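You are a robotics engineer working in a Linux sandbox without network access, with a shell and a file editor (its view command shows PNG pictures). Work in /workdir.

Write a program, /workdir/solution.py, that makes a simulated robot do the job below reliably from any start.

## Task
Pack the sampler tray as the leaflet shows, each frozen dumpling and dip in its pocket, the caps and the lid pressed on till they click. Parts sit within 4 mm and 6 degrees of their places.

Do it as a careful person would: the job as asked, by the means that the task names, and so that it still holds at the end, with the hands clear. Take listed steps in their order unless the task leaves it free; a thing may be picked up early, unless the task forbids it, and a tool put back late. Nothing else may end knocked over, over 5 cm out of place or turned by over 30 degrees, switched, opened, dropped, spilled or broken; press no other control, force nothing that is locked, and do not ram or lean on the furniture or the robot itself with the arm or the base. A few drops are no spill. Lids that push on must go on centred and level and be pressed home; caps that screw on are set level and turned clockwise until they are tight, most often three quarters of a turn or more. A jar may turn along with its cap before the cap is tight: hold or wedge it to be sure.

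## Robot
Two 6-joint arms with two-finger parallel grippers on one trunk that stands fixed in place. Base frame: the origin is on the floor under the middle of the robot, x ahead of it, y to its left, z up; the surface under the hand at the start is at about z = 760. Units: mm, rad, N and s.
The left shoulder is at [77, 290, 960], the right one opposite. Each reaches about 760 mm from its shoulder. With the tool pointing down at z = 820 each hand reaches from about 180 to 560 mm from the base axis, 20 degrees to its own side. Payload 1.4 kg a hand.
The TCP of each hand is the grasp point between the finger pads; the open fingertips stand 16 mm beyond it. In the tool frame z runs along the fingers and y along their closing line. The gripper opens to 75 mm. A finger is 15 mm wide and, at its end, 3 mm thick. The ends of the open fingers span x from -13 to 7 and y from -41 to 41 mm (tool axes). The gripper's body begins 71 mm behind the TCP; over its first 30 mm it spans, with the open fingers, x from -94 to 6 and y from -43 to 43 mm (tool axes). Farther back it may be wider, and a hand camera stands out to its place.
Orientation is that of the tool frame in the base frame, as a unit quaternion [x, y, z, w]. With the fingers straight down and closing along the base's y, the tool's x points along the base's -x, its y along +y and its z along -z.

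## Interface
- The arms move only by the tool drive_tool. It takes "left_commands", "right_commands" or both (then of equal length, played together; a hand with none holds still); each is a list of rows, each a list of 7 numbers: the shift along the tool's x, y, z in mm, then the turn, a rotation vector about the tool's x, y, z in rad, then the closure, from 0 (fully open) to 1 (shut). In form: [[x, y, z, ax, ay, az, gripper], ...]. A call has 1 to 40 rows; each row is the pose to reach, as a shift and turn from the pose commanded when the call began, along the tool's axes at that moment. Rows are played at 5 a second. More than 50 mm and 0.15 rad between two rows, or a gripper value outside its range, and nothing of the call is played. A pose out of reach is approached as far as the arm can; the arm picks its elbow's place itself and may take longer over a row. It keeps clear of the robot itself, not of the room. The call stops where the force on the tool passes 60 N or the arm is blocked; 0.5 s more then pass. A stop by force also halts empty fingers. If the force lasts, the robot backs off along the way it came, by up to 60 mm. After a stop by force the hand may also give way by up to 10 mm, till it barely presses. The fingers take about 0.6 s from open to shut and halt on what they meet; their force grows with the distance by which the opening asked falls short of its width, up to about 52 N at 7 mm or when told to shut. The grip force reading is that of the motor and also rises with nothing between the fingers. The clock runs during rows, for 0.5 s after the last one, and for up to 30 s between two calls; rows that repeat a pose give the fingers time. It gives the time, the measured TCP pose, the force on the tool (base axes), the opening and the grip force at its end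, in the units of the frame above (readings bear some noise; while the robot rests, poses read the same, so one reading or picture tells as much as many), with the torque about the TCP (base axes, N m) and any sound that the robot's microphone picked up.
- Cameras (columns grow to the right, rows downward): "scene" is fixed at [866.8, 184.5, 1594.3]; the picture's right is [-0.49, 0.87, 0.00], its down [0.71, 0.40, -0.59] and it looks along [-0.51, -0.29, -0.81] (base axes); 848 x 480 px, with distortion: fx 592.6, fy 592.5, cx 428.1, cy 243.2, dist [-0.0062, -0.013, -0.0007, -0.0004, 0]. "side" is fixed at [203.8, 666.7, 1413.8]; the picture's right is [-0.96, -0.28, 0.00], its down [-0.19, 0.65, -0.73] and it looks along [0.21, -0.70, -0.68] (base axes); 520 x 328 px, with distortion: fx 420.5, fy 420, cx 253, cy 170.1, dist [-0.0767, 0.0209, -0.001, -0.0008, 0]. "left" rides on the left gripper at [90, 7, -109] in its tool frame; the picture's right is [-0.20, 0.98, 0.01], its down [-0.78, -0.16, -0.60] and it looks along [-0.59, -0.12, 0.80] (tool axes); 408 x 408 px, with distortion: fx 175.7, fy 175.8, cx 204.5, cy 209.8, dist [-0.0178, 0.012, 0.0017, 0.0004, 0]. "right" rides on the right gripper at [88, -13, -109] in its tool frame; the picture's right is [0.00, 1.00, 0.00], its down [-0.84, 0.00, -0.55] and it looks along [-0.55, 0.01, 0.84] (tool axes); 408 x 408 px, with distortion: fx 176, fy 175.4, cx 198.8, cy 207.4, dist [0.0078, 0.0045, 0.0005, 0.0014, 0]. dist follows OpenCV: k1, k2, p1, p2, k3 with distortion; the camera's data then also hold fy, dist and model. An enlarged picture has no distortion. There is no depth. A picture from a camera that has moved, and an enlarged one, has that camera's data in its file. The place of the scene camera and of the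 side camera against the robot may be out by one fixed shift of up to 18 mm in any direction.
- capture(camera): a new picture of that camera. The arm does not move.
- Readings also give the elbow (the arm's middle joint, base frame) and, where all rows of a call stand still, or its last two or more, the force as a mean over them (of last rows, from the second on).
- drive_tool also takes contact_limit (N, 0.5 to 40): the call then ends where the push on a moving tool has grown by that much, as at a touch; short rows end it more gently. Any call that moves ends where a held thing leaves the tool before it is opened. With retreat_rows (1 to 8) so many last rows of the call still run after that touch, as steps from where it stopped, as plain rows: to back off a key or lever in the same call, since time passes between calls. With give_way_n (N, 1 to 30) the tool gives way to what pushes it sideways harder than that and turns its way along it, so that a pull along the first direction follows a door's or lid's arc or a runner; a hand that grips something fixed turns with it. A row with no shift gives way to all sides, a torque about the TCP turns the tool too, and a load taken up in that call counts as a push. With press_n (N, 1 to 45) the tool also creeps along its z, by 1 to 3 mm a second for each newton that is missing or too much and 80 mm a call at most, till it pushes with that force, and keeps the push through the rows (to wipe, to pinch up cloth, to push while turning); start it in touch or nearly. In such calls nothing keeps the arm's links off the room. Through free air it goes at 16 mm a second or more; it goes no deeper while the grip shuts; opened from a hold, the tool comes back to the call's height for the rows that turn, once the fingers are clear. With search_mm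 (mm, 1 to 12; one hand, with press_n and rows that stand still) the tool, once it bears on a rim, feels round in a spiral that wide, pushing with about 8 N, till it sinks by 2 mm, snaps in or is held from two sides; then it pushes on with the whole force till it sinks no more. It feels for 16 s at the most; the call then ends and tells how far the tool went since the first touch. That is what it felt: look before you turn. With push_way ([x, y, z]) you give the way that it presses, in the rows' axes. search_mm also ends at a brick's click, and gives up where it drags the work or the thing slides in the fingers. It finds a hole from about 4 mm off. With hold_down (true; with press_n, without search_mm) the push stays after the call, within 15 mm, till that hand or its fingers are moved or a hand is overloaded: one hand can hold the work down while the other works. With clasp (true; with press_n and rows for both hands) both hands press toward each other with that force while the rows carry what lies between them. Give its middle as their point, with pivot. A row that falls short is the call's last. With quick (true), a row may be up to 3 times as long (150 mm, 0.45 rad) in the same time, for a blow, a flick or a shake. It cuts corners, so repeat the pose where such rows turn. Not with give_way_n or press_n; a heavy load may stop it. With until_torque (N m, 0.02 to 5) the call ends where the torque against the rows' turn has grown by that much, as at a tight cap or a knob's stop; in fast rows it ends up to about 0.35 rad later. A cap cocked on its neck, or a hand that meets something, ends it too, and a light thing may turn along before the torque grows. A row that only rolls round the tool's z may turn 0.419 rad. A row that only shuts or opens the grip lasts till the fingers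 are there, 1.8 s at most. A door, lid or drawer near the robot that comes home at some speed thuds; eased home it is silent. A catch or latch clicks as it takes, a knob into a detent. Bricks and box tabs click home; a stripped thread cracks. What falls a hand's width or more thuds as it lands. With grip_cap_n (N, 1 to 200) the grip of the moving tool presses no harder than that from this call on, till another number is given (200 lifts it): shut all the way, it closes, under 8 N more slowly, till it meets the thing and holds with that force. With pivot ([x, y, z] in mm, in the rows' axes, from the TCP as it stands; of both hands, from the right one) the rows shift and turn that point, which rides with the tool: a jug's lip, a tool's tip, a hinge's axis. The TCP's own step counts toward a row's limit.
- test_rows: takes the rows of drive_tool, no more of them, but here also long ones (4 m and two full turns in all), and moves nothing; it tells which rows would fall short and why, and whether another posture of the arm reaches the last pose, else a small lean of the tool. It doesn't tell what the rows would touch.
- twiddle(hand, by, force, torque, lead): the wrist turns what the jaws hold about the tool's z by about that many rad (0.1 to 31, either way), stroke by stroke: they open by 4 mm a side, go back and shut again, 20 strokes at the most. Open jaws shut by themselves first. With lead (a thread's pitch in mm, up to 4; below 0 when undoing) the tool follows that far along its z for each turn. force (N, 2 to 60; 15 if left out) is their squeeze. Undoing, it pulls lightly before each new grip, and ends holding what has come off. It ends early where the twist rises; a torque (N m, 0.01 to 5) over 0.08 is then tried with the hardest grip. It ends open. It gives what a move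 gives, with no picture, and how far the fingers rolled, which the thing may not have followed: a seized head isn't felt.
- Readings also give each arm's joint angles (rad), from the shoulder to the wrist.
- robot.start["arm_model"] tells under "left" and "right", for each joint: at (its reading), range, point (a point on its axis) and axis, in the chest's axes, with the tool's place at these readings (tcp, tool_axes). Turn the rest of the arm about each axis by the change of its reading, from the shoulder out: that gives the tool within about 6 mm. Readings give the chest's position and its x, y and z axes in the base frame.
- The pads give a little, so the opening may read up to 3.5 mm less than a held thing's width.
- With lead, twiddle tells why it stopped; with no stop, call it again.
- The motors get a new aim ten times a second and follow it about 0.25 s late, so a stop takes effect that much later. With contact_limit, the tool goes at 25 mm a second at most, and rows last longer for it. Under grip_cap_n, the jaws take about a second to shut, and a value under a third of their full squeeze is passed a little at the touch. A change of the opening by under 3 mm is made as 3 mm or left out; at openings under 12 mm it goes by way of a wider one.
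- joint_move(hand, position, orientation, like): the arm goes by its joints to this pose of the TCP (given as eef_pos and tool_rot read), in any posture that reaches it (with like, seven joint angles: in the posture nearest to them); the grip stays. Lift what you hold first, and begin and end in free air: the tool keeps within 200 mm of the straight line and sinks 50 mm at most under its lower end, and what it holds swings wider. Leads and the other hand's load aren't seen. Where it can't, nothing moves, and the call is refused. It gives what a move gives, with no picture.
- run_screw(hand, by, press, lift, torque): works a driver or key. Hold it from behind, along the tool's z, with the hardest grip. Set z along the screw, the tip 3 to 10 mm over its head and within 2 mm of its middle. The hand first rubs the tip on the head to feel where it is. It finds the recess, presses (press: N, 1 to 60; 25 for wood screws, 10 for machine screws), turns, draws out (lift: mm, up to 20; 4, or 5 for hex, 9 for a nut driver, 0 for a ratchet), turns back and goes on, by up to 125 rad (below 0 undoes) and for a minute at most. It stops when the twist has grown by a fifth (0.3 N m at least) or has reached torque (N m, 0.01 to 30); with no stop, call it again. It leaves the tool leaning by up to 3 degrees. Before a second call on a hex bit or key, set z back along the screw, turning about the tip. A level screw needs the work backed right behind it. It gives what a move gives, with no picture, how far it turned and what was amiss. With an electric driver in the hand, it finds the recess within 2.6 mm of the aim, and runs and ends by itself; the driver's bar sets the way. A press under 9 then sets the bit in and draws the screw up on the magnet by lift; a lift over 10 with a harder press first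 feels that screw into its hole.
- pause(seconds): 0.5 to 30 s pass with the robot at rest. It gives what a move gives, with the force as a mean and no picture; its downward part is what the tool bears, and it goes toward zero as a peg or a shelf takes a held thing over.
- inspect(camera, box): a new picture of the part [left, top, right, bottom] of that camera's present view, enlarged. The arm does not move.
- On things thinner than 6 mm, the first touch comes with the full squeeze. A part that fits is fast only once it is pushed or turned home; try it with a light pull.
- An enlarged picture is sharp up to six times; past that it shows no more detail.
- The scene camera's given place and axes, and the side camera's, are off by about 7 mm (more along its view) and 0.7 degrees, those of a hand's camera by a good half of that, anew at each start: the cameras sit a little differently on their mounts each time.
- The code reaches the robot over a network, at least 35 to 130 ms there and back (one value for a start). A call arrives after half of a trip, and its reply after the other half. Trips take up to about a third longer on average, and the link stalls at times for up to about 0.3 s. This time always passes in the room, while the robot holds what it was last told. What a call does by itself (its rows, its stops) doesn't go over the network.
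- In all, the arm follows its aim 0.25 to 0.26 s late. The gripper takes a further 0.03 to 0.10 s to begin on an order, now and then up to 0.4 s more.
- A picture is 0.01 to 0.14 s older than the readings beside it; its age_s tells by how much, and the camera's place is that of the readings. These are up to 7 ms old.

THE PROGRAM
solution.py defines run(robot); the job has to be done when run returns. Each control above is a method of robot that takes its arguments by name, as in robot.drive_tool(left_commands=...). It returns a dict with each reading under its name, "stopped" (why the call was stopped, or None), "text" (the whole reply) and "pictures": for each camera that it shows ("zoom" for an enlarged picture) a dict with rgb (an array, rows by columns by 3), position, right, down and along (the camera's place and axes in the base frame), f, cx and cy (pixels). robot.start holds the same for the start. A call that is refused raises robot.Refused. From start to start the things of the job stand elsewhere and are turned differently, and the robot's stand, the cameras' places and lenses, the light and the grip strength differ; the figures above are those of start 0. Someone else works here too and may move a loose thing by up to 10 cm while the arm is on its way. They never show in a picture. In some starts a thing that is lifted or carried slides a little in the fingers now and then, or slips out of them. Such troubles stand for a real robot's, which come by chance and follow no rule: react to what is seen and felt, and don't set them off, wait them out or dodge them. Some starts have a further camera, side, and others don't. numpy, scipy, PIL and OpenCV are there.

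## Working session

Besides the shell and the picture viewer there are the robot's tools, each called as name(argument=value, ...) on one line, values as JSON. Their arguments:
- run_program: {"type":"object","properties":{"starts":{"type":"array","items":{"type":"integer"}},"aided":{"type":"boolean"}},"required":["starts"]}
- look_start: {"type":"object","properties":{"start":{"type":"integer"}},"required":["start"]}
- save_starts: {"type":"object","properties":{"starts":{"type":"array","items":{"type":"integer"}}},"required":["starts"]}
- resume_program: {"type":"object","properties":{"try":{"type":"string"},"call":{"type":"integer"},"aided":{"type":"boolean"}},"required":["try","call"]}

Start 0 reads:
time_s: 0.0
left_eef_pos: [305.3, 140.1, 974.8]
left_tool_rot: [0.002, 1.0, 0.003, 0.006]
left_wrist_force: [0.2, 0.5, 0.5]
left_ft_torque: [-0.02, -0.03, 0.03]
left_finger_gap: 75.0
left_grip_force: 0.1
left_joint angles: [0.51, 0.215, 0.0, 1.604, 1.314, 1.581, 0.506]
left_elbow: [127.0, 263.0, 1217.8]
right_eef_pos: [265.4, -71.2, 974.3]
right_tool_rot: [-0.001, 1.0, 0.002, 0.006]
right_wrist_force: [0.5, -0.1, 1.4]
right_ft_torque: [0.0, 0.0, 0.01]
right_finger_gap: 75.0
right_grip_force: 0.2
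right_joint angles: [0.747, 0.243, 0.0, 1.571, 1.316, 1.578, 0.744]
right_elbow: [121.1, -243.0, 1216.1]
chest position: [-0.0, -0.1, 960.0]
chest axes: [[1.0, -0.0004, 0.0], [0.0004, 1.0, 0.0], [0.0, 0.0, 1.0]]
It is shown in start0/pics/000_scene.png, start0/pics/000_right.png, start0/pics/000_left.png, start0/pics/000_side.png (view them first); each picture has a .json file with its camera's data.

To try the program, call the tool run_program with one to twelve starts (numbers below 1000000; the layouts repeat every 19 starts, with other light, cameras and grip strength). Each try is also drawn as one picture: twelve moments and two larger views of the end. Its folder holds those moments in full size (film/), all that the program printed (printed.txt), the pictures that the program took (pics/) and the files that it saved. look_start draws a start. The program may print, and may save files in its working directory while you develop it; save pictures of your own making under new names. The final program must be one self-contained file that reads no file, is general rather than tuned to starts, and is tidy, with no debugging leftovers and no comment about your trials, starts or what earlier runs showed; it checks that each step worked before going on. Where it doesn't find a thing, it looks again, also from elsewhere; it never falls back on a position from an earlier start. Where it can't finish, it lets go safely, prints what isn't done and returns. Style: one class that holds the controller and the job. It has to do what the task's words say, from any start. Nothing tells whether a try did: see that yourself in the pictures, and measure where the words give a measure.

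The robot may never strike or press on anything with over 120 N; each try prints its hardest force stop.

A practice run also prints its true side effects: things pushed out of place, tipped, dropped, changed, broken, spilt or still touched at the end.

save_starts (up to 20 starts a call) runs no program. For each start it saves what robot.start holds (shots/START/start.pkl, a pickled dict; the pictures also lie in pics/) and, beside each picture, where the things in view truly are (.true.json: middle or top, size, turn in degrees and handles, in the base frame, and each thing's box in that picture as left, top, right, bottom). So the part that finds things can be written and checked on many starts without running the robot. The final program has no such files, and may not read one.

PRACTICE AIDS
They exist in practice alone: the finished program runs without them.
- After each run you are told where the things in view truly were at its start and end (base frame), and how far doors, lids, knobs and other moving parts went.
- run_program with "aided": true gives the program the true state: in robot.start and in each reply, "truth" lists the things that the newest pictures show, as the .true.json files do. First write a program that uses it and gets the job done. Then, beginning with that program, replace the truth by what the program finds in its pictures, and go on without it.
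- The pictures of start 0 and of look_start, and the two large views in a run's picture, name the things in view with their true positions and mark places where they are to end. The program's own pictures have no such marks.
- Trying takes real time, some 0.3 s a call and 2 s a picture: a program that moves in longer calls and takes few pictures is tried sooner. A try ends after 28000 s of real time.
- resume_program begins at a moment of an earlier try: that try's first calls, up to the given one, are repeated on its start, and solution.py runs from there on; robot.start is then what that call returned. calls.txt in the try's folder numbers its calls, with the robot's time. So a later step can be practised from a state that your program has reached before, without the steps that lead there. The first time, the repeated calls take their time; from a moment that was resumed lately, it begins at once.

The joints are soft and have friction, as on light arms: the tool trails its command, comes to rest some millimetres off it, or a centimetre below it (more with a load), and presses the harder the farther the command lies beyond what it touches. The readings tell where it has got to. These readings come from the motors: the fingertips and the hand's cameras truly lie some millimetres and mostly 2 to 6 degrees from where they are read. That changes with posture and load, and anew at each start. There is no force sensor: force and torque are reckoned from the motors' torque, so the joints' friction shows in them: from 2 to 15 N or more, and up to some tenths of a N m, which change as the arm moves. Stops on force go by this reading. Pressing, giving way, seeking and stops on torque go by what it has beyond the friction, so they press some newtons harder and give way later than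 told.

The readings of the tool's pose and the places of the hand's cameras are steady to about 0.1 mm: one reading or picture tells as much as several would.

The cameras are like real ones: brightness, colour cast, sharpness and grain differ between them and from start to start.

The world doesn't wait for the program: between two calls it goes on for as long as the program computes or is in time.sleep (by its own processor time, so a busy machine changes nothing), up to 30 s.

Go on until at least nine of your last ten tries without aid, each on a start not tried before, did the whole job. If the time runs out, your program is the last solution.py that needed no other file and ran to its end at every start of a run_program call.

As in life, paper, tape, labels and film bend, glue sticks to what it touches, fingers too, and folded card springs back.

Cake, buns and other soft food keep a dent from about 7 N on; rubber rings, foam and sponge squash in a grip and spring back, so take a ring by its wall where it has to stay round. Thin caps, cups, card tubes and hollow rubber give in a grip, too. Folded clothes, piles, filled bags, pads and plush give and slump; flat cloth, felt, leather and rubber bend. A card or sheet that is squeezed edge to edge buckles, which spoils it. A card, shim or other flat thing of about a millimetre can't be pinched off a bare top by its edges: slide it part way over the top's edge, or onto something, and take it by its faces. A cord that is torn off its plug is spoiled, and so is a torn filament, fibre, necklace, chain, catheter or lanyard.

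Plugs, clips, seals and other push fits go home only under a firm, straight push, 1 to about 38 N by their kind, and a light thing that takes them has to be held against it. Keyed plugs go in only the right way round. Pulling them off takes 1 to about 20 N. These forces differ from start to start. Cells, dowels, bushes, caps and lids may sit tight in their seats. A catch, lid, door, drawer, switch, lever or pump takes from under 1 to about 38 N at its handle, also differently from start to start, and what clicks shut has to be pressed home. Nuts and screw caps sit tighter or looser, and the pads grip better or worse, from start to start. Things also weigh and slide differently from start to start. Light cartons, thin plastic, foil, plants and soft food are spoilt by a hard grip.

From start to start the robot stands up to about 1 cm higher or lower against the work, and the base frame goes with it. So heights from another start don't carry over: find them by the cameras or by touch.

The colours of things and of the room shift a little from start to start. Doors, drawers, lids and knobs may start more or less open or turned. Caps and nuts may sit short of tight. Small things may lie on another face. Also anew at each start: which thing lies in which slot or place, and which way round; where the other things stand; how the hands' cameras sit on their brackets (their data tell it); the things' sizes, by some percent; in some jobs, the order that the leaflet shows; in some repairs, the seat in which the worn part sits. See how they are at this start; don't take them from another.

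```bash
cd /workdir && ls -laR . | head -60 && for f in start0/pics/*.json; do echo $f; cat $f; echo; done; nproc; free -g; python3 -c "import cv2, scipy, numpy; print(cv2.__version__, scipy.__version__, numpy.__version__)"
```

```text
.:
total 16
drwxr-xr-x  4 agent agent 4096 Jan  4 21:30 .
drwxr-xr-x 22 root  root  4096 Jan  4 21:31 ..
drwxr-xr-x  2 agent agent 4096 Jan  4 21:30 pics
drwxr-xr-x  3 agent agent 4096 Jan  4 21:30 start0

./pics:
total 8
drwxr-xr-x 2 agent agent 4096 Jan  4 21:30 .
drwxr-xr-x 4 agent agent 4096 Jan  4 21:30 ..

./start0:
total 12
drwxr-xr-x 3 agent agent 4096 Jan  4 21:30 .
drwxr-xr-x 4 agent agent 4096 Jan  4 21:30 ..
drwxr-xr-x 2 agent agent 4096 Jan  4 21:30 pics

./start0/pics:
total 1372
drwxr-xr-x 2 agent agent   4096 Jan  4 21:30 .
drwxr-xr-x 3 agent agent   4096 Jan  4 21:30 ..
-rw-r--r-- 1 agent agent    273 Jan  1  1970 000_left.json
-rw-r--r-- 1 agent agent 237381 Jan  1  1970 000_left.png
-rw-r--r-- 1 agent agent    269 Jan  1  1970 000_right.json
-rw-r--r-- 1 agent agent 235044 Jan  1  1970 000_right.png
-rw-r--r-- 1 agent agent    276 Jan  1  1970 000_scene.json
-rw-r--r-- 1 agent agent 607767 Jan  1  1970 000_scene.png
-rw-r--r-- 1 agent agent    275 Jan  1  1970 000_side.json
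-rw-r--r-- 1 agent agent 291009 Jan  1  1970 000_side.png
start0/pics/000_left.json
{"position": [215.6, 146.2, 1083.7], "right": [0.2028, 0.9792, 0.0019], "down": [0.777, -0.1621, 0.6083], "along": [0.5959, -0.1219, -0.7938], "f": 175.7, "cx": 204.5, "cy": 209.8, "fy": 175.8, "dist": [-0.0178, 0.012, 0.0017, 0.0004, 0], "model": "radial", "age_s": 0.031}
start0/pics/000_right.json
{"position": [175.7, -83.8, 1082.4], "right": [-0.0067, 1.0, 0.007], "down": [0.8316, 0.0016, 0.5554], "along": [0.5554, 0.0095, -0.8316], "f": 176.0, "cx": 198.8, "cy": 207.4, "fy": 175.4, "dist": [0.0078, 0.0045, 0.0005, 0.0014, 0], "model": "radial", "age_s": 0.032}
start0/pics/000_scene.json
{"position": [866.8, 184.5, 1594.3], "right": [-0.4906, 0.8714, 0.0], "down": [0.7067, 0.3978, -0.5851], "along": [-0.5099, -0.2871, -0.8109], "f": 592.6, "cx": 428.1, "cy": 243.2, "fy": 592.5, "dist": [-0.0062, -0.013, -0.0007, -0.0004, 0], "model": "radial", "age_s": 0.052}
start0/pics/000_side.json
{"position": [203.8, 666.7, 1413.8], "right": [-0.9593, -0.2824, 0.0], "down": [-0.1917, 0.6514, -0.7341], "along": [0.2073, -0.7042, -0.679], "f": 420.5, "cx": 253.0, "cy": 170.1, "fy": 420.0, "dist": [-0.0767, 0.0209, -0.001, -0.0008, 0], "model": "radial", "age_s": 0.094}
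2
               total        used        free      shared  buff/cache   available
Mem:               3           0           3           0           0           3
Swap:              0           0           0
4.12.0 1.16.1 2.3.5
```

View /workdir/start0/pics/000_scene.png

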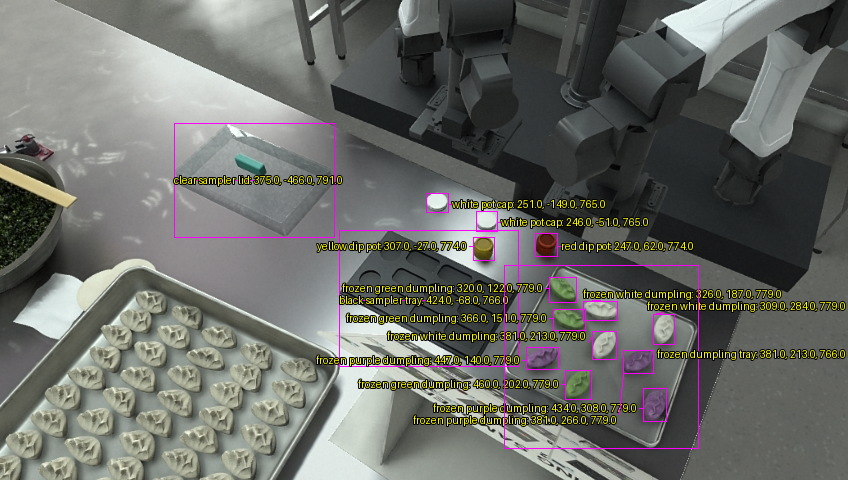

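View /workdir/start0/pics/000_right.png

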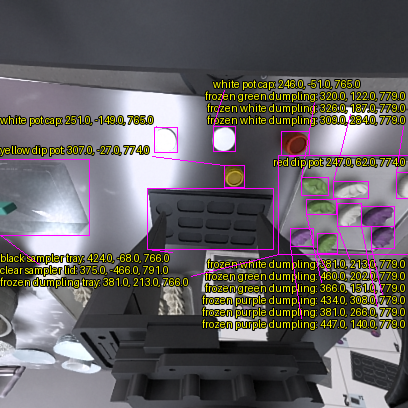

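View /workdir/start0/pics/000_left.png

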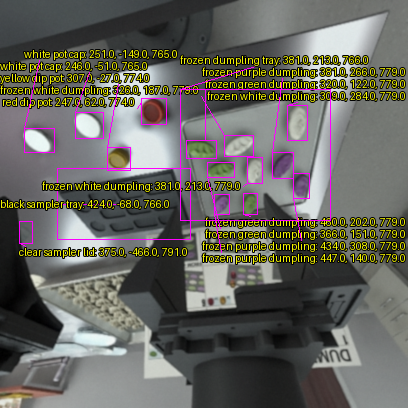

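View /workdir/start0/pics/000_side.png

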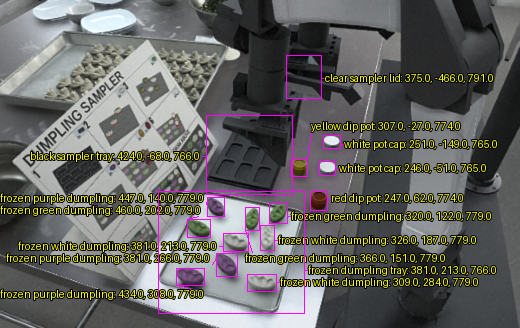

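save_starts(starts=[0,1,2,3,4,5,6,7,8,9,10,11,12,13,14,15,16,17,18,19])

```text
shots/0: start.pkl, pics/000_scene.true.json, pics/000_right.true.json, pics/000_left.true.json, pics/000_side.true.json
shots/1: start.pkl, pics/000_scene.true.json, pics/000_right.true.json, pics/000_left.true.json, pics/000_side.true.json
shots/2: start.pkl, pics/000_scene.true.json, pics/000_right.true.json, pics/000_left.true.json, pics/000_side.true.json
shots/3: start.pkl, pics/000_scene.true.json, pics/000_right.true.json, pics/000_left.true.json, pics/000_side.true.json
shots/4: start.pkl, pics/000_scene.true.json, pics/000_right.true.json, pics/000_left.true.json, pics/000_side.true.json
shots/5: start.pkl, pics/000_scene.true.json, pics/000_right.true.json, pics/000_left.true.json, pics/000_side.true.json
shots/6: start.pkl, pics/000_scene.true.json, pics/000_right.true.json, pics/000_left.true.json, pics/000_side.true.json
shots/7: start.pkl, pics/000_scene.true.json, pics/000_right.true.json, pics/000_left.true.json, pics/000_side.true.json
shots/8: start.pkl, pics/000_scene.true.json, pics/000_right.true.json, pics/000_left.true.json, pics/000_side.true.json
shots/9: start.pkl, pics/000_scene.true.json, pics/000_right.true.json, pics/000_left.true.json, pics/000_side.true.json
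shots/10: start.pkl, pics/000_scene.true.json, pics/000_right.true.json, pics/000_left.true.json, pics/000_side.true.json
shots/11: start.pkl, pics/000_scene.true.json, pics/000_right.true.json, pics/000_left.true.json, pics/000_side.true.json
shots/12: start.pkl, pics/000_scene.true.json, pics/000_right.true.json, pics/000_left.true.json, pics/000_side.true.json
shots/13: start.pkl, pics/000_scene.true.json, pics/000_right.true.json, pics/000_left.true.json, pics/000_side.true.json
shots/14: start.pkl, pics/000_scene.true.json, pics/000_right.true.json, pics/000_left.true.json, pics/000_side.true.json
shots/15: start.pkl, pics/000_scene.true.json, pics/000_right.true.json, pics/000_left.true.json, pics/000_side.true.json
shots/16: start.pkl, pics/000_scene.true.json, pics/000_right.true.json, pics/000_left.true.json, pics/000_side.true.json
shots/17: start.pkl, pics/000_scene.true.json, pics/000_right.true.json, pics/000_left.true.json, pics/000_side.true.json
shots/18: start.pkl, pics/000_scene.true.json, pics/000_right.true.json, pics/000_left.true.json, pics/000_side.true.json
shots/19: start.pkl, pics/000_scene.true.json, pics/000_right.true.json, pics/000_left.true.json, pics/000_side.true.json
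```

```bash
cd /workdir && ls shots/0 shots/0/pics shots/1/pics; cat shots/0/pics/000_scene.true.json; python3 -c "
import pickle
d=pickle.load(open('shots/0/start.pkl','rb'))
for k,v in d.items():
    if k=='pictures':
        for c,p in v.items():
            print(c,{a:(b if a!='rgb' else b.shape) for a,b in p.items()})
    else: print(k,v)
"
```

```text
shots/0:
pics
start.pkl

shots/0/pics:
000_left.json
000_left.png
000_left.true.json
000_right.json
000_right.png
000_right.true.json
000_scene.json
000_scene.png
000_scene.true.json
000_side.json
000_side.png
000_side.true.json

shots/1/pics:
000_left.json
000_left.png
000_left.true.json
000_right.json
000_right.png
000_right.true.json
000_scene.json
000_scene.png
000_scene.true.json
000_side.json
000_side.png
000_side.true.json
{"time_s": 0.0, "things": [{"name": "black sampler tray", "centre": [424.0, -68.0, 766.0], "size": [251.0, 150.0, 12.0], "yaw": -91.0, "tilt": 0, "foot_top_z": [760.0, 772.0], "box": [339, 230, 518, 366]}, {"name": "frozen white dumpling", "centre": [309.0, 284.0, 779.0], "size": [53.0, 27.0, 30.0], "yaw": -177.0, "tilt": 0, "foot_top_z": [764.0, 794.0], "box": [653, 314, 674, 344]}, {"name": "frozen white dumpling", "centre": [381.0, 213.0, 779.0], "size": [53.0, 27.0, 30.0], "yaw": 171.0, "tilt": 0, "foot_top_z": [764.0, 794.0], "box": [592, 331, 616, 359]}, {"name": "frozen white dumpling", "centre": [326.0, 187.0, 779.0], "size": [53.0, 27.0, 30.0], "yaw": -72.0, "tilt": 0, "foot_top_z": [764.0, 794.0], "box": [583, 301, 617, 320]}, {"name": "frozen green dumpling", "centre": [460.0, 202.0, 779.0], "size": [53.0, 27.0, 30.0], "yaw": 166.0, "tilt": 0, "foot_top_z": [764.0, 794.0], "box": [565, 370, 591, 399]}, {"name": "frozen green dumpling", "centre": [366.0, 151.0, 779.0], "size": [53.0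, 27.0, 30.0], "yaw": 94.0, "tilt": 0, "foot_top_z": [764.0, 794.0], "box": [553, 309, 585, 330]}, {"name": "frozen green dumpling", "centre": [320.0, 122.0, 779.0], "size": [53.0, 27.0, 30.0], "yaw": 70.0, "tilt": 0, "foot_top_z": [764.0, 794.0], "box": [549, 277, 576, 302]}, {"name": "frozen purple dumpling", "centre": [434.0, 308.0, 779.0], "size": [53.0, 27.0, 30.0], "yaw": -1.0, "tilt": 0, "foot_top_z": [764.0, 794.0], "box": [643, 388, 666, 421]}, {"name": "frozen purple dumpling", "centre": [381.0, 266.0, 779.0], "size": [53.0, 27.0, 30.0], "yaw": 149.0, "tilt": 0, "foot_top_z": [764.0, 794.0], "box": [623, 350, 653, 373]}, {"name": "frozen purple dumpling", "centre": [447.0, 140.0, 779.0], "size": [53.0, 27.0, 30.0], "yaw": 145.0, "tilt": 0, "foot_top_z": [764.0, 794.0], "box": [526, 347, 558, 369]}, {"name": "red dip pot", "centre": [247.0, 62.0, 774.0], "size": [34.0, 34.0, 27.0], "yaw": -147.0, "tilt": 0, "foot_top_z": [760.0, 787.0], "box": [535, 233, 557, 256]}, {"name": "yellow dip pot", "centre": [307.0, -27.0, 774.0], "size": [34.0, 34.0, 27.0], "yaw": -32.0, "tilt": 0, "foot_top_z": [760.0, 787.0], "box": [473, 237, 494, 260]}, {"name": "white pot cap", "centre": [246.0, -51.0, 765.0], "size": [37.0, 37.0, 10.0], "yaw": -85.0, "tilt": 0, "foot_top_z": [760.0, 770.0], "box": [476, 211, 497, 231]}, {"name": "white pot cap", "centre": [251.0, -149.0, 765.0], "size": [37.0, 37.0, 10.0], "yaw": -86.0, "tilt": 0, "foot_top_z": [760.0, 770.0], "box": [426, 193, 448, 212]}, {"name": "clear sampler lid", "centre": [375.0, -466.0, 791.0], "size": [249.0, 148.0, 62.0], "yaw": -90.0, "tilt": 0, "foot_top_z": [760.0, 822.0], "box": [174, 123, 334, 237]}, {"name": "frozen dumpling tray", "centre": [381.0, 213.0, 766.0], "size": [236.0, 223.0, 11.0], "yaw": -90.0, "tilt":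 0, "foot_top_z": [760.0, 771.0], "box": [504, 265, 698, 448]}]}stopped None
text time_s: 0.0
left_eef_pos: [305.3, 140.1, 974.8]
left_tool_rot: [0.002, 1.0, 0.003, 0.006]
left_wrist_force: [0.2, 0.5, 0.5]
left_ft_torque: [-0.02, -0.03, 0.03]
left_finger_gap: 75.0
left_grip_force: 0.1
left_joint angles: [0.51, 0.215, 0.0, 1.604, 1.314, 1.581, 0.506]
left_elbow: [127.0, 263.0, 1217.8]
right_eef_pos: [265.4, -71.2, 974.3]
right_tool_rot: [-0.001, 1.0, 0.002, 0.006]
right_wrist_force: [0.5, -0.1, 1.4]
right_ft_torque: [0.0, 0.0, 0.01]
right_finger_gap: 75.0
right_grip_force: 0.2
right_joint angles: [0.747, 0.243, 0.0, 1.571, 1.316, 1.578, 0.744]
right_elbow: [121.1, -243.0, 1216.1]
chest position: [-0.0, -0.1, 960.0]
chest axes: [[1.0, -0.0004, 0.0], [0.0004, 1.0, 0.0], [0.0, 0.0, 1.0]]
time_s 0.0
left_eef_pos [305.3, 140.1, 974.8]
left_tool_rot [0.002, 1.0, 0.003, 0.006]
left_wrist_force [0.2, 0.5, 0.5]
left_ft_torque [-0.02, -0.03, 0.03]
left_finger_gap 75.0
left_grip_force 0.1
left_joint angles [0.51, 0.215, 0.0, 1.604, 1.314, 1.581, 0.506]
left_elbow [127.0, 263.0, 1217.8]
right_eef_pos [265.4, -71.2, 974.3]
right_tool_rot [-0.001, 1.0, 0.002, 0.006]
right_wrist_force [0.5, -0.1, 1.4]
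right_ft_torque [0.0, 0.0, 0.01]
right_finger_gap 75.0
right_grip_force 0.2
right_joint angles [0.747, 0.243, 0.0, 1.571, 1.316, 1.578, 0.744]
right_elbow [121.1, -243.0, 1216.1]
chest position [-0.0, -0.1, 960.0]
chest axes [[1.0, -0.0004, 0.0], [0.0004, 1.0, 0.0], [0.0, 0.0, 1.0]]
scene {'position': array([ 866.8,  184.5, 1594.3]), 'right': array([-0.4906,  0.8714,  0.    ]), 'down': array([ 0.7067,  0.3978, -0.5851]), 'along': array([-0.5099, -0.2871, -0.8109]), 'f': 592.6, 'cx': 428.1, 'cy': 243.2, 'fy': 592.5, 'dist': array([-0.0062, -0.013 , -0.0007, -0.0004,  0.    ]), 'model': 'radial', 'age_s': 0.052, 'rgb': (480, 848, 3)}
right {'position': array([ 175.7,  -83.8, 1082.4]), 'right': array([-0.0067,  1.    ,  0.007 ]), 'down': array([0.8316, 0.0016, 0.5554]), 'along': array([ 0.5554,  0.0095, -0.8316]), 'f': 176.0, 'cx': 198.8, 'cy': 207.4, 'fy': 175.4, 'dist': array([0.0078, 0.0045, 0.0005, 0.0014, 0.    ]), 'model': 'radial', 'age_s': 0.032, 'rgb': (408, 408, 3)}
left {'position': array([ 215.6,  146.2, 1083.7]), 'right': array([0.2028, 0.9792, 0.0019]), 'down': array([ 0.777 , -0.1621,  0.6083]), 'along': array([ 0.5959, -0.1219, -0.7938]), 'f': 175.7, 'cx': 204.5, 'cy': 209.8, 'fy': 175.8, 'dist': array([-0.0178,  0.012 ,  0.0017,  0.0004,  0.    ]), 'model': 'radial', 'age_s': 0.031, 'rgb': (408, 408, 3)}
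side {'position': array([ 203.8,  666.7, 1413.8]), 'right': array([-0.9593, -0.2824,  0.    ]), 'down': array([-0.1917,  0.6514, -0.7341]), 'along': array([ 0.2073, -0.7042, -0.679 ]), 'f': 420.5, 'cx': 253.0, 'cy': 170.1, 'fy': 420.0, 'dist': array([-0.0767,  0.0209, -0.001 , -0.0008,  0.    ]), 'model': 'radial', 'age_s': 0.094, 'rgb': (328, 520, 3)}
arm_model {'left': {'at': [0.50981, 0.21485, 0.0, 1.60483, 1.31371, 1.58179, 0.50702], 'range': [[-2.58309, 3.01942], [-1.53589, 2.05949], [0.0, 0.0], [0.03491, 3.05433], [-1.53589, 1.53589], [0.03491, 3.10669], [-2.05949, 2.05949]], 'point': [[60.0, 300.0, -40.9], [77.4, 290.2, 0.0], [77.4, 290.2, 0.0], [126.6, 262.8, 257.9], [346.7, 139.6, 255.8], [381.7, 120.1, 182.1], [347.7, 139.6, 146.5]], 'axis': [[0.0, 0.0, -1.0], [0.4881, 0.8728, 0.0], [0.0, 0.0, 0.0], [0.4881, 0.8728, 0.0], [0.4881, 0.8728, 0.0], [0.8728, -0.488, 0.0083], [-0.0126, -0.0055, 0.9999]], 'slides': [False, False, False, False, False, False, False], 'tcp': [305.4, 140.4, 14.9], 'tool_axes': [[-0.9999, 0.0028, -0.0126], [0.0028, 1.0, 0.0055], [0.0126, 0.0055, -0.9999]]}, 'right': {'at': [0.7463, 0.2433, 0.0, 1.57132, 1.3158, 1.57725, 0.74386], 'range': [[-2.58309, 3.01942], [-1.53589, 2.05949], [0.0, 0.0], [0.03491, 3.05433], [-1.53589, 1.53589], [0.03491, 3.10669], [-2.05949, 2.05949]], 'point': [[60.0, -300.0, -40.9], [74.7, -286.4, 0.0], [74.7, -286.4, 0.0], [121.4, -243.2, 256.2], [306.6, -72.0, 255.3], [336.2, -44.6, 181.7], [307.6, -71.3, 146.0]], 'axis': [[0.0, 0.0, 1.0], [-0.6789, 0.7342, 0.0], [0.0, 0.0, 0.0], [-0.6789, 0.7342, 0.0], [-0.6789, 0.7342, 0.0], [-0.7342, -0.6789, -0.0111], [0.0126, 0.0028, -0.9999]], 'slides': [False, False, False, False, False, False, False], 'tcp': [265.3, -71.1, 14.4], 'tool_axes': [[-0.9999, -0.0025, -0.0126],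 [-0.0025, 1.0, 0.0028], [0.0126, 0.0028, -0.9999]]}}
```

```bash
cd /workdir && mkdir -p tools view && cat > tools/mont.py <<'E'
import sys, cv2, numpy as np
def mont(ims, cols, scale=1.0, labels=None):
    ims=[cv2.resize(i,None,fx=scale,fy=scale,interpolation=cv2.INTER_AREA if scale<1 else cv2.INTER_CUBIC) for i in ims]
    h=max(i.shape[0] for i in ims); w=max(i.shape[1] for i in ims)
    rows=(len(ims)+cols-1)//cols
    out=np.zeros((rows*h,cols*w,3),np.uint8)
    for k,i in enumerate(ims):
        r,c=divmod(k,cols)
        out[r*h:r*h+i.shape[0],c*w:c*w+i.shape[1]]=i
        if labels: cv2.putText(out,str(labels[k]),(c*w+3,r*h+14),0,0.45,(0,255,255),1)
    return out
if __name__=='__main__':
    o,cols,sc=sys.argv[1],int(sys.argv[2]),float(sys.argv[3])
    fs=sys.argv[4:]
    cv2.imwrite(o,mont([cv2.imread(f) for f in fs],cols,sc,[f[-28:] for f in fs]))
E
python3 tools/mont.py view/a.png 2 1 shots/{0,1,2,3,4,5}/pics/000_scene.png
python3 tools/mont.py view/b.png 2 1 shots/{6,7,8,9,10,11}/pics/000_scene.png
python3 tools/mont.py view/c.png 2 1 shots/{12,13,14,15,16,17,18,19}/pics/000_scene.png
python3 - <<'E'
import json,pickle
for s in range(20):
    d=pickle.load(open(f'shots/{s}/start.pkl','rb'))
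    T={}
    for c in d['pictures']:
        for t in json.load(open(f'shots/{s}/pics/000_{c}.true.json'))['things']:
            T[(t['name'],tuple(t['centre']))]=t
    print(s,list(d['pictures']),d['left_eef_pos'],d['right_eef_pos'],d['pictures']['scene']['position'])
    dm=[t for t in T.values() if 'dumpling' in t['name'] and 'tray' not in t['name']]
    print('   dumplings',len(dm),dm[0]['size'],set(t['tilt'] for t in dm), set(t['name'] for t in dm))
    print('   ',[(t['name'].split()[0]+t['name'].split()[-1],[int(v) for v in t['centre']],[int(v) for v in t['size']],int(t['yaw']),t['tilt']) for t in T.values() if t not in dm])
E
```

```text
0 ['scene', 'right', 'left', 'side'] [305.3, 140.1, 974.8] [265.4, -71.2, 974.3] [ 866.8  184.5 1594.3]
   dumplings 9 [53.0, 27.0, 30.0] {0} {'frozen green dumpling', 'frozen white dumpling', 'frozen purple dumpling'}
    [('blacktray', [424, -68, 766], [251, 150, 12], -91, 0), ('redpot', [247, 62, 774], [34, 34, 27], -147, 0), ('yellowpot', [307, -27, 774], [34, 34, 27], -32, 0), ('whitecap', [246, -51, 765], [37, 37, 10], -85, 0), ('whitecap', [251, -149, 765], [37, 37, 10], -86, 0), ('clearlid', [375, -466, 791], [249, 148, 62], -90, 0), ('frozentray', [381, 213, 766], [236, 223, 11], -90, 0)]
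1 ['scene', 'right', 'left', 'side'] [290.5, 269.4, 983.9] [272.2, -41.9, 984.3] [ 987.6 -328.5 1621.4]
   dumplings 9 [53.0, 27.0, 31.0] {0} {'frozen green dumpling', 'frozen white dumpling', 'frozen purple dumpling'}
    [('blacktray', [518, 28, 776], [256, 153, 12], -79, 0), ('redpot', [382, -62, 784], [34, 34, 28], -49, 0), ('yellowpot', [321, 235, 784], [34, 34, 28], -163, 0), ('whitecap', [368, 87, 775], [38, 38, 10], 14, 0), ('whitecap', [385, 4, 775], [38, 38, 10], -115, 0), ('clearlid', [582, -321, 801], [253, 150, 63], 25, 0), ('frozentray', [458, 293, 776], [230, 210, 12], -80, 0)]
2 ['scene', 'right', 'left', 'side'] [291.5, 417.5, 977.3] [318.3, -232.9, 980.2] [ 779.4  461.5 1654.2]
   dumplings 9 [53.0, 27.0, 30.0] {0} {'frozen green dumpling', 'frozen white dumpling', 'frozen purple dumpling'}
    [('blacktray', [454, -188, 771], [253, 151, 12], -91, 0), ('redpot', [345, -195, 779], [34, 34, 27], 3, 0), ('yellowpot', [326, -89, 779], [34, 34, 27], 64, 0), ('whitecap', [326, -344, 770], [38, 38, 10], -164, 0), ('whitecap', [295, -487, 770], [38, 38, 10], 9, 0), ('clearlid', [435, -570, 796], [250, 148, 63], -88, 0), ('frozentray', [422, 84, 770], [244, 212, 10], -90, 0)]
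3 ['scene', 'right', 'left', 'side'] [304.2, 136.3, 1011.4] [261.2, -79.4, 1020.3] [1146.9   55.6 1474.1]
   dumplings 9 [52.0, 27.0, 30.0] {0} {'frozen green dumpling', 'frozen white dumpling', 'frozen purple dumpling'}
    [('blacktray', [512, -104, 756], [250, 149, 12], -89, 0), ('redpot', [441, -282, 764], [33, 33, 27], 160, 0), ('yellowpot', [390, -73, 764], [33, 33, 27], 91, 0), ('whitecap', [337, -40, 755], [37, 37, 10], -96, 0), ('whitecap', [346, -225, 755], [37, 37, 10], 145, 0), ('clearlid', [435, -504, 781], [248, 147, 62], 72, 0), ('frozentray', [402, 158, 755], [248, 199, 10], -85, 0)]
4 ['scene', 'right', 'left', 'side'] [272.2, 36.6, 967.2] [297.6, -258.7, 965.8] [ 750.2  214.9 1722.4]
   dumplings 9 [51.0, 26.0, 29.0] {0} {'frozen green dumpling', 'frozen white dumpling', 'frozen purple dumpling'}
    [('blacktray', [432, -169, 758], [242, 144, 11], -74, 0), ('redpot', [333, -300, 765], [32, 32, 26], 19, 0), ('yellowpot', [266, -84, 765], [32, 32, 26], -99, 0), ('whitecap', [371, -473, 757], [36, 36, 10], -108, 0), ('whitecap', [523, -365, 757], [36, 36, 10], -73, 0), ('clearlid', [532, -592, 782], [239, 142, 60], 131, 0), ('frozentray', [357, 111, 757], [258, 214, 10], -88, 0)]
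5 ['scene', 'right', 'left', 'side'] [302.5, 341.3, 1031.7] [270.2, 0.3, 993.8] [ 803.  -583.4 1539.8]
   dumplings 9 [50.0, 26.0, 29.0] {0} {'frozen green dumpling', 'frozen white dumpling', 'frozen purple dumpling'}
    [('blacktray', [518, 83, 762], [241, 144, 11], -40, 0), ('redpot', [393, -48, 769], [32, 32, 26], 134, 0), ('yellowpot', [333, 127, 769], [32, 32, 26], 123, 0), ('whitecap', [416, -131, 761], [36, 36, 10], -18, 0), ('whitecap', [282, 120, 761], [36, 36, 10], -93, 0), ('clearlid', [656, -209, 786], [238, 141, 60], -35, 0), ('frozentray', [303, 339, 762], [246, 195, 11], -63, 0)]
6 ['scene', 'right', 'left', 'side'] [267.3, 459.1, 964.0] [308.2, -126.5, 992.9] [ 254.9  624.4 1634.1]
   dumplings 9 [51.0, 26.0, 29.0] {0} {'frozen green dumpling', 'frozen white dumpling', 'frozen purple dumpling'}
    [('blacktray', [477, -112, 757], [242, 144, 11], -101, 0), ('redpot', [362, -84, 764], [32, 32, 26], 75, 0), ('yellowpot', [340, -205, 764], [32, 32, 26], -177, 0), ('whitecap', [326, -135, 756], [36, 36, 10], -122, 0), ('whitecap', [298, -326, 756], [36, 36, 10], 101, 0), ('clearlid', [441, -421, 781], [239, 142, 60], -141, 0), ('frozentray', [472, 171, 757], [248, 223, 11], -99, 0)]
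7 ['scene', 'right', 'left', 'side'] [261.1, 462.7, 1012.3] [287.0, -162.7, 998.6] [ 279.8  604.  1642.9]
   dumplings 9 [51.0, 26.0, 29.0] {0} {'frozen green dumpling', 'frozen white dumpling', 'frozen purple dumpling'}
    [('blacktray', [536, -120, 768], [241, 144, 11], -83, 0), ('redpot', [416, -33, 775], [32, 32, 26], 4, 0), ('yellowpot', [433, 59, 775], [32, 32, 26], 11, 0), ('whitecap', [369, -222, 767], [36, 36, 10], -66, 0), ('whitecap', [382, -148, 767], [36, 36, 10], 104, 0), ('clearlid', [487, -453, 792], [239, 142, 60], 87, 0), ('frozentray', [521, 209, 768], [226, 225, 11], -102, 0)]
8 ['scene', 'right', 'left', 'side'] [294.9, 155.8, 982.4] [261.2, -460.7, 1005.3] [ 856.8 -591.2 1571.2]
   dumplings 9 [50.0, 26.0, 29.0] {0} {'frozen green dumpling', 'frozen white dumpling', 'frozen purple dumpling'}
    [('blacktray', [492, -155, 772], [239, 142, 11], -71, 0), ('redpot', [375, -165, 780], [32, 32, 26], 57, 0), ('yellowpot', [349, -247, 780], [32, 32, 26], 161, 0), ('whitecap', [351, -36, 772], [36, 36, 10], -108, 0), ('whitecap', [465, -338, 772], [36, 36, 10], -28, 0), ('clearlid', [454, -469, 796], [236, 140, 59], -160, 0), ('frozentray', [392, 157, 772], [238, 214, 11], -78, 0)]
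9 ['scene', 'right', 'left', 'side'] [293.6, 406.5, 965.1] [301.1, -255.8, 1014.4] [ 523.8  727.4 1459.8]
   dumplings 9 [54.0, 27.0, 31.0] {0} {'frozen green dumpling', 'frozen white dumpling', 'frozen purple dumpling'}
    [('blacktray', [506, -234, 759], [257, 153, 12], -107, 0), ('redpot', [364, -427, 767], [34, 34, 28], 11, 0), ('yellowpot', [373, -80, 767], [34, 34, 28], 126, 0), ('whitecap', [539, -426, 758], [38, 38, 10], 143, 0), ('whitecap', [351, -241, 758], [38, 38, 10], 17, 0), ('clearlid', [477, -614, 785], [254, 151, 64], 15, 0), ('frozentray', [516, 80, 758], [241, 215, 11], -96, 0)]
10 ['scene', 'right', 'left', 'side'] [191.0, 522.1, 1003.4] [273.3, -34.0, 978.9] [1134.3 -291.5 1460.8]
   dumplings 9 [52.0, 26.0, 30.0] {0} {'frozen green dumpling', 'frozen white dumpling', 'frozen purple dumpling'}
    [('blacktray', [530, 81, 770], [246, 147, 11], -90, 0), ('redpot', [317, 491, 778], [33, 33, 27], 179, 0), ('yellowpot', [336, 137, 778], [33, 33, 27], -50, 0), ('whitecap', [381, 18, 769], [37, 37, 10], -116, 0), ('whitecap', [402, -96, 769], [37, 37, 10], -96, 0), ('clearlid', [590, -220, 795], [244, 145, 61], -56, 0), ('frozentray', [438, 353, 769], [240, 225, 10], -66, 0)]
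11 ['scene', 'right', 'left', 'side'] [272.9, 444.2, 975.3] [307.4, -127.8, 977.5] [ 405.2  584.3 1704.3]
   dumplings 9 [53.0, 27.0, 30.0] {0} {'frozen green dumpling', 'frozen white dumpling', 'frozen purple dumpling'}
    [('blacktray', [415, -212, 768], [254, 152, 12], -99, 0), ('redpot', [237, 4, 776], [34, 34, 28], -19, 0), ('yellowpot', [300, -215, 776], [34, 34, 28], 68, 0), ('whitecap', [220, -56, 768], [38, 38, 10], 53, 0), ('whitecap', [312, -85, 768], [38, 38, 10], 32, 0), ('clearlid', [386, -520, 794], [251, 149, 63], -156, 0), ('frozentray', [401, 120, 768], [230, 226, 11], -96, 0)]
12 ['scene', 'right', 'left', 'side'] [254.2, 473.5, 1010.1] [265.3, -71.7, 980.2] [ 658.4  755.7 1431.6]
   dumplings 9 [50.0, 26.0, 29.0] {0} {'frozen green dumpling', 'frozen white dumpling', 'frozen purple dumpling'}
    [('blacktray', [535, -95, 771], [238, 142, 11], -94, 0), ('redpot', [362, 61, 778], [32, 32, 26], -154, 0), ('yellowpot', [409, -37, 778], [32, 32, 26], 143, 0), ('whitecap', [337, -168, 770], [35, 35, 10], 141, 0), ('whitecap', [424, -306, 770], [35, 35, 10], -46, 0), ('clearlid', [438, -430, 795], [236, 140, 59], -179, 0), ('frozentray', [529, 172, 771], [232, 212, 11], -94, 0)]
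13 ['scene', 'right', 'left', 'side'] [326.0, 225.3, 976.9] [261.2, -76.8, 976.8] [1078.3 -146.8 1465.6]
   dumplings 9 [51.0, 26.0, 29.0] {0} {'frozen green dumpling', 'frozen white dumpling', 'frozen purple dumpling'}
    [('blacktray', [474, -40, 768], [244, 145, 11], -97, 0), ('redpot', [342, 102, 776], [32, 32, 26], 66, 0), ('yellowpot', [327, 29, 776], [32, 32, 26], 89, 0), ('whitecap', [330, -84, 767], [36, 36, 10], 3, 0), ('whitecap', [332, -155, 767], [36, 36, 10], 104, 0), ('clearlid', [489, -305, 793], [241, 143, 60], -5, 0), ('frozentray', [401, 276, 768], [237, 196, 10], -86, 0)]
14 ['scene', 'right', 'left', 'side'] [306.3, 379.7, 997.7] [258.9, -297.0, 1005.5] [1084.1  416.1 1449.3]
   dumplings 9 [51.0, 26.0, 29.0] {0} {'frozen green dumpling', 'frozen white dumpling', 'frozen purple dumpling'}
    [('blacktray', [467, -330, 767], [242, 144, 11], 91, 0), ('redpot', [372, -174, 775], [32, 32, 26], -66, 0), ('yellowpot', [317, -331, 775], [32, 32, 26], -32, 0), ('whitecap', [335, -268, 767], [36, 36, 10], -72, 0), ('whitecap', [322, -496, 767], [36, 36, 10], -84, 0), ('clearlid', [490, -586, 792], [239, 142, 60], 159, 0)]
15 ['scene', 'right', 'left', 'side'] [264.7, 455.2, 1001.8] [364.2, -213.6, 972.3] [  74.4  436.9 1693. ]
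   dumplings 9 [51.0, 26.0, 29.0] {0} {'frozen green dumpling', 'frozen white dumpling', 'frozen purple dumpling'}
    [('blacktray', [592, -115, 763], [245, 146, 11], -77, 0), ('redpot', [437, -56, 771], [33, 33, 27], 100, 0), ('yellowpot', [466, -175, 771], [33, 33, 27], 130, 0), ('whitecap', [496, -395, 762], [36, 36, 10], 139, 0), ('whitecap', [430, -233, 762], [36, 36, 10], 177, 0), ('clearlid', [668, -359, 788], [242, 144, 61], -157, 0), ('frozentray', [508, 169, 763], [225, 226, 11], -74, 0)]
16 ['scene', 'right', 'left', 'side'] [278.1, 438.4, 990.2] [337.4, -203.6, 965.0] [ 899.5  547.2 1406.6]Traceback (most recent call last):
  File "<stdin>", line 10, in <module>
  File "<stdin>", line 10, in <genexpr>
KeyError: 'tilt'
```

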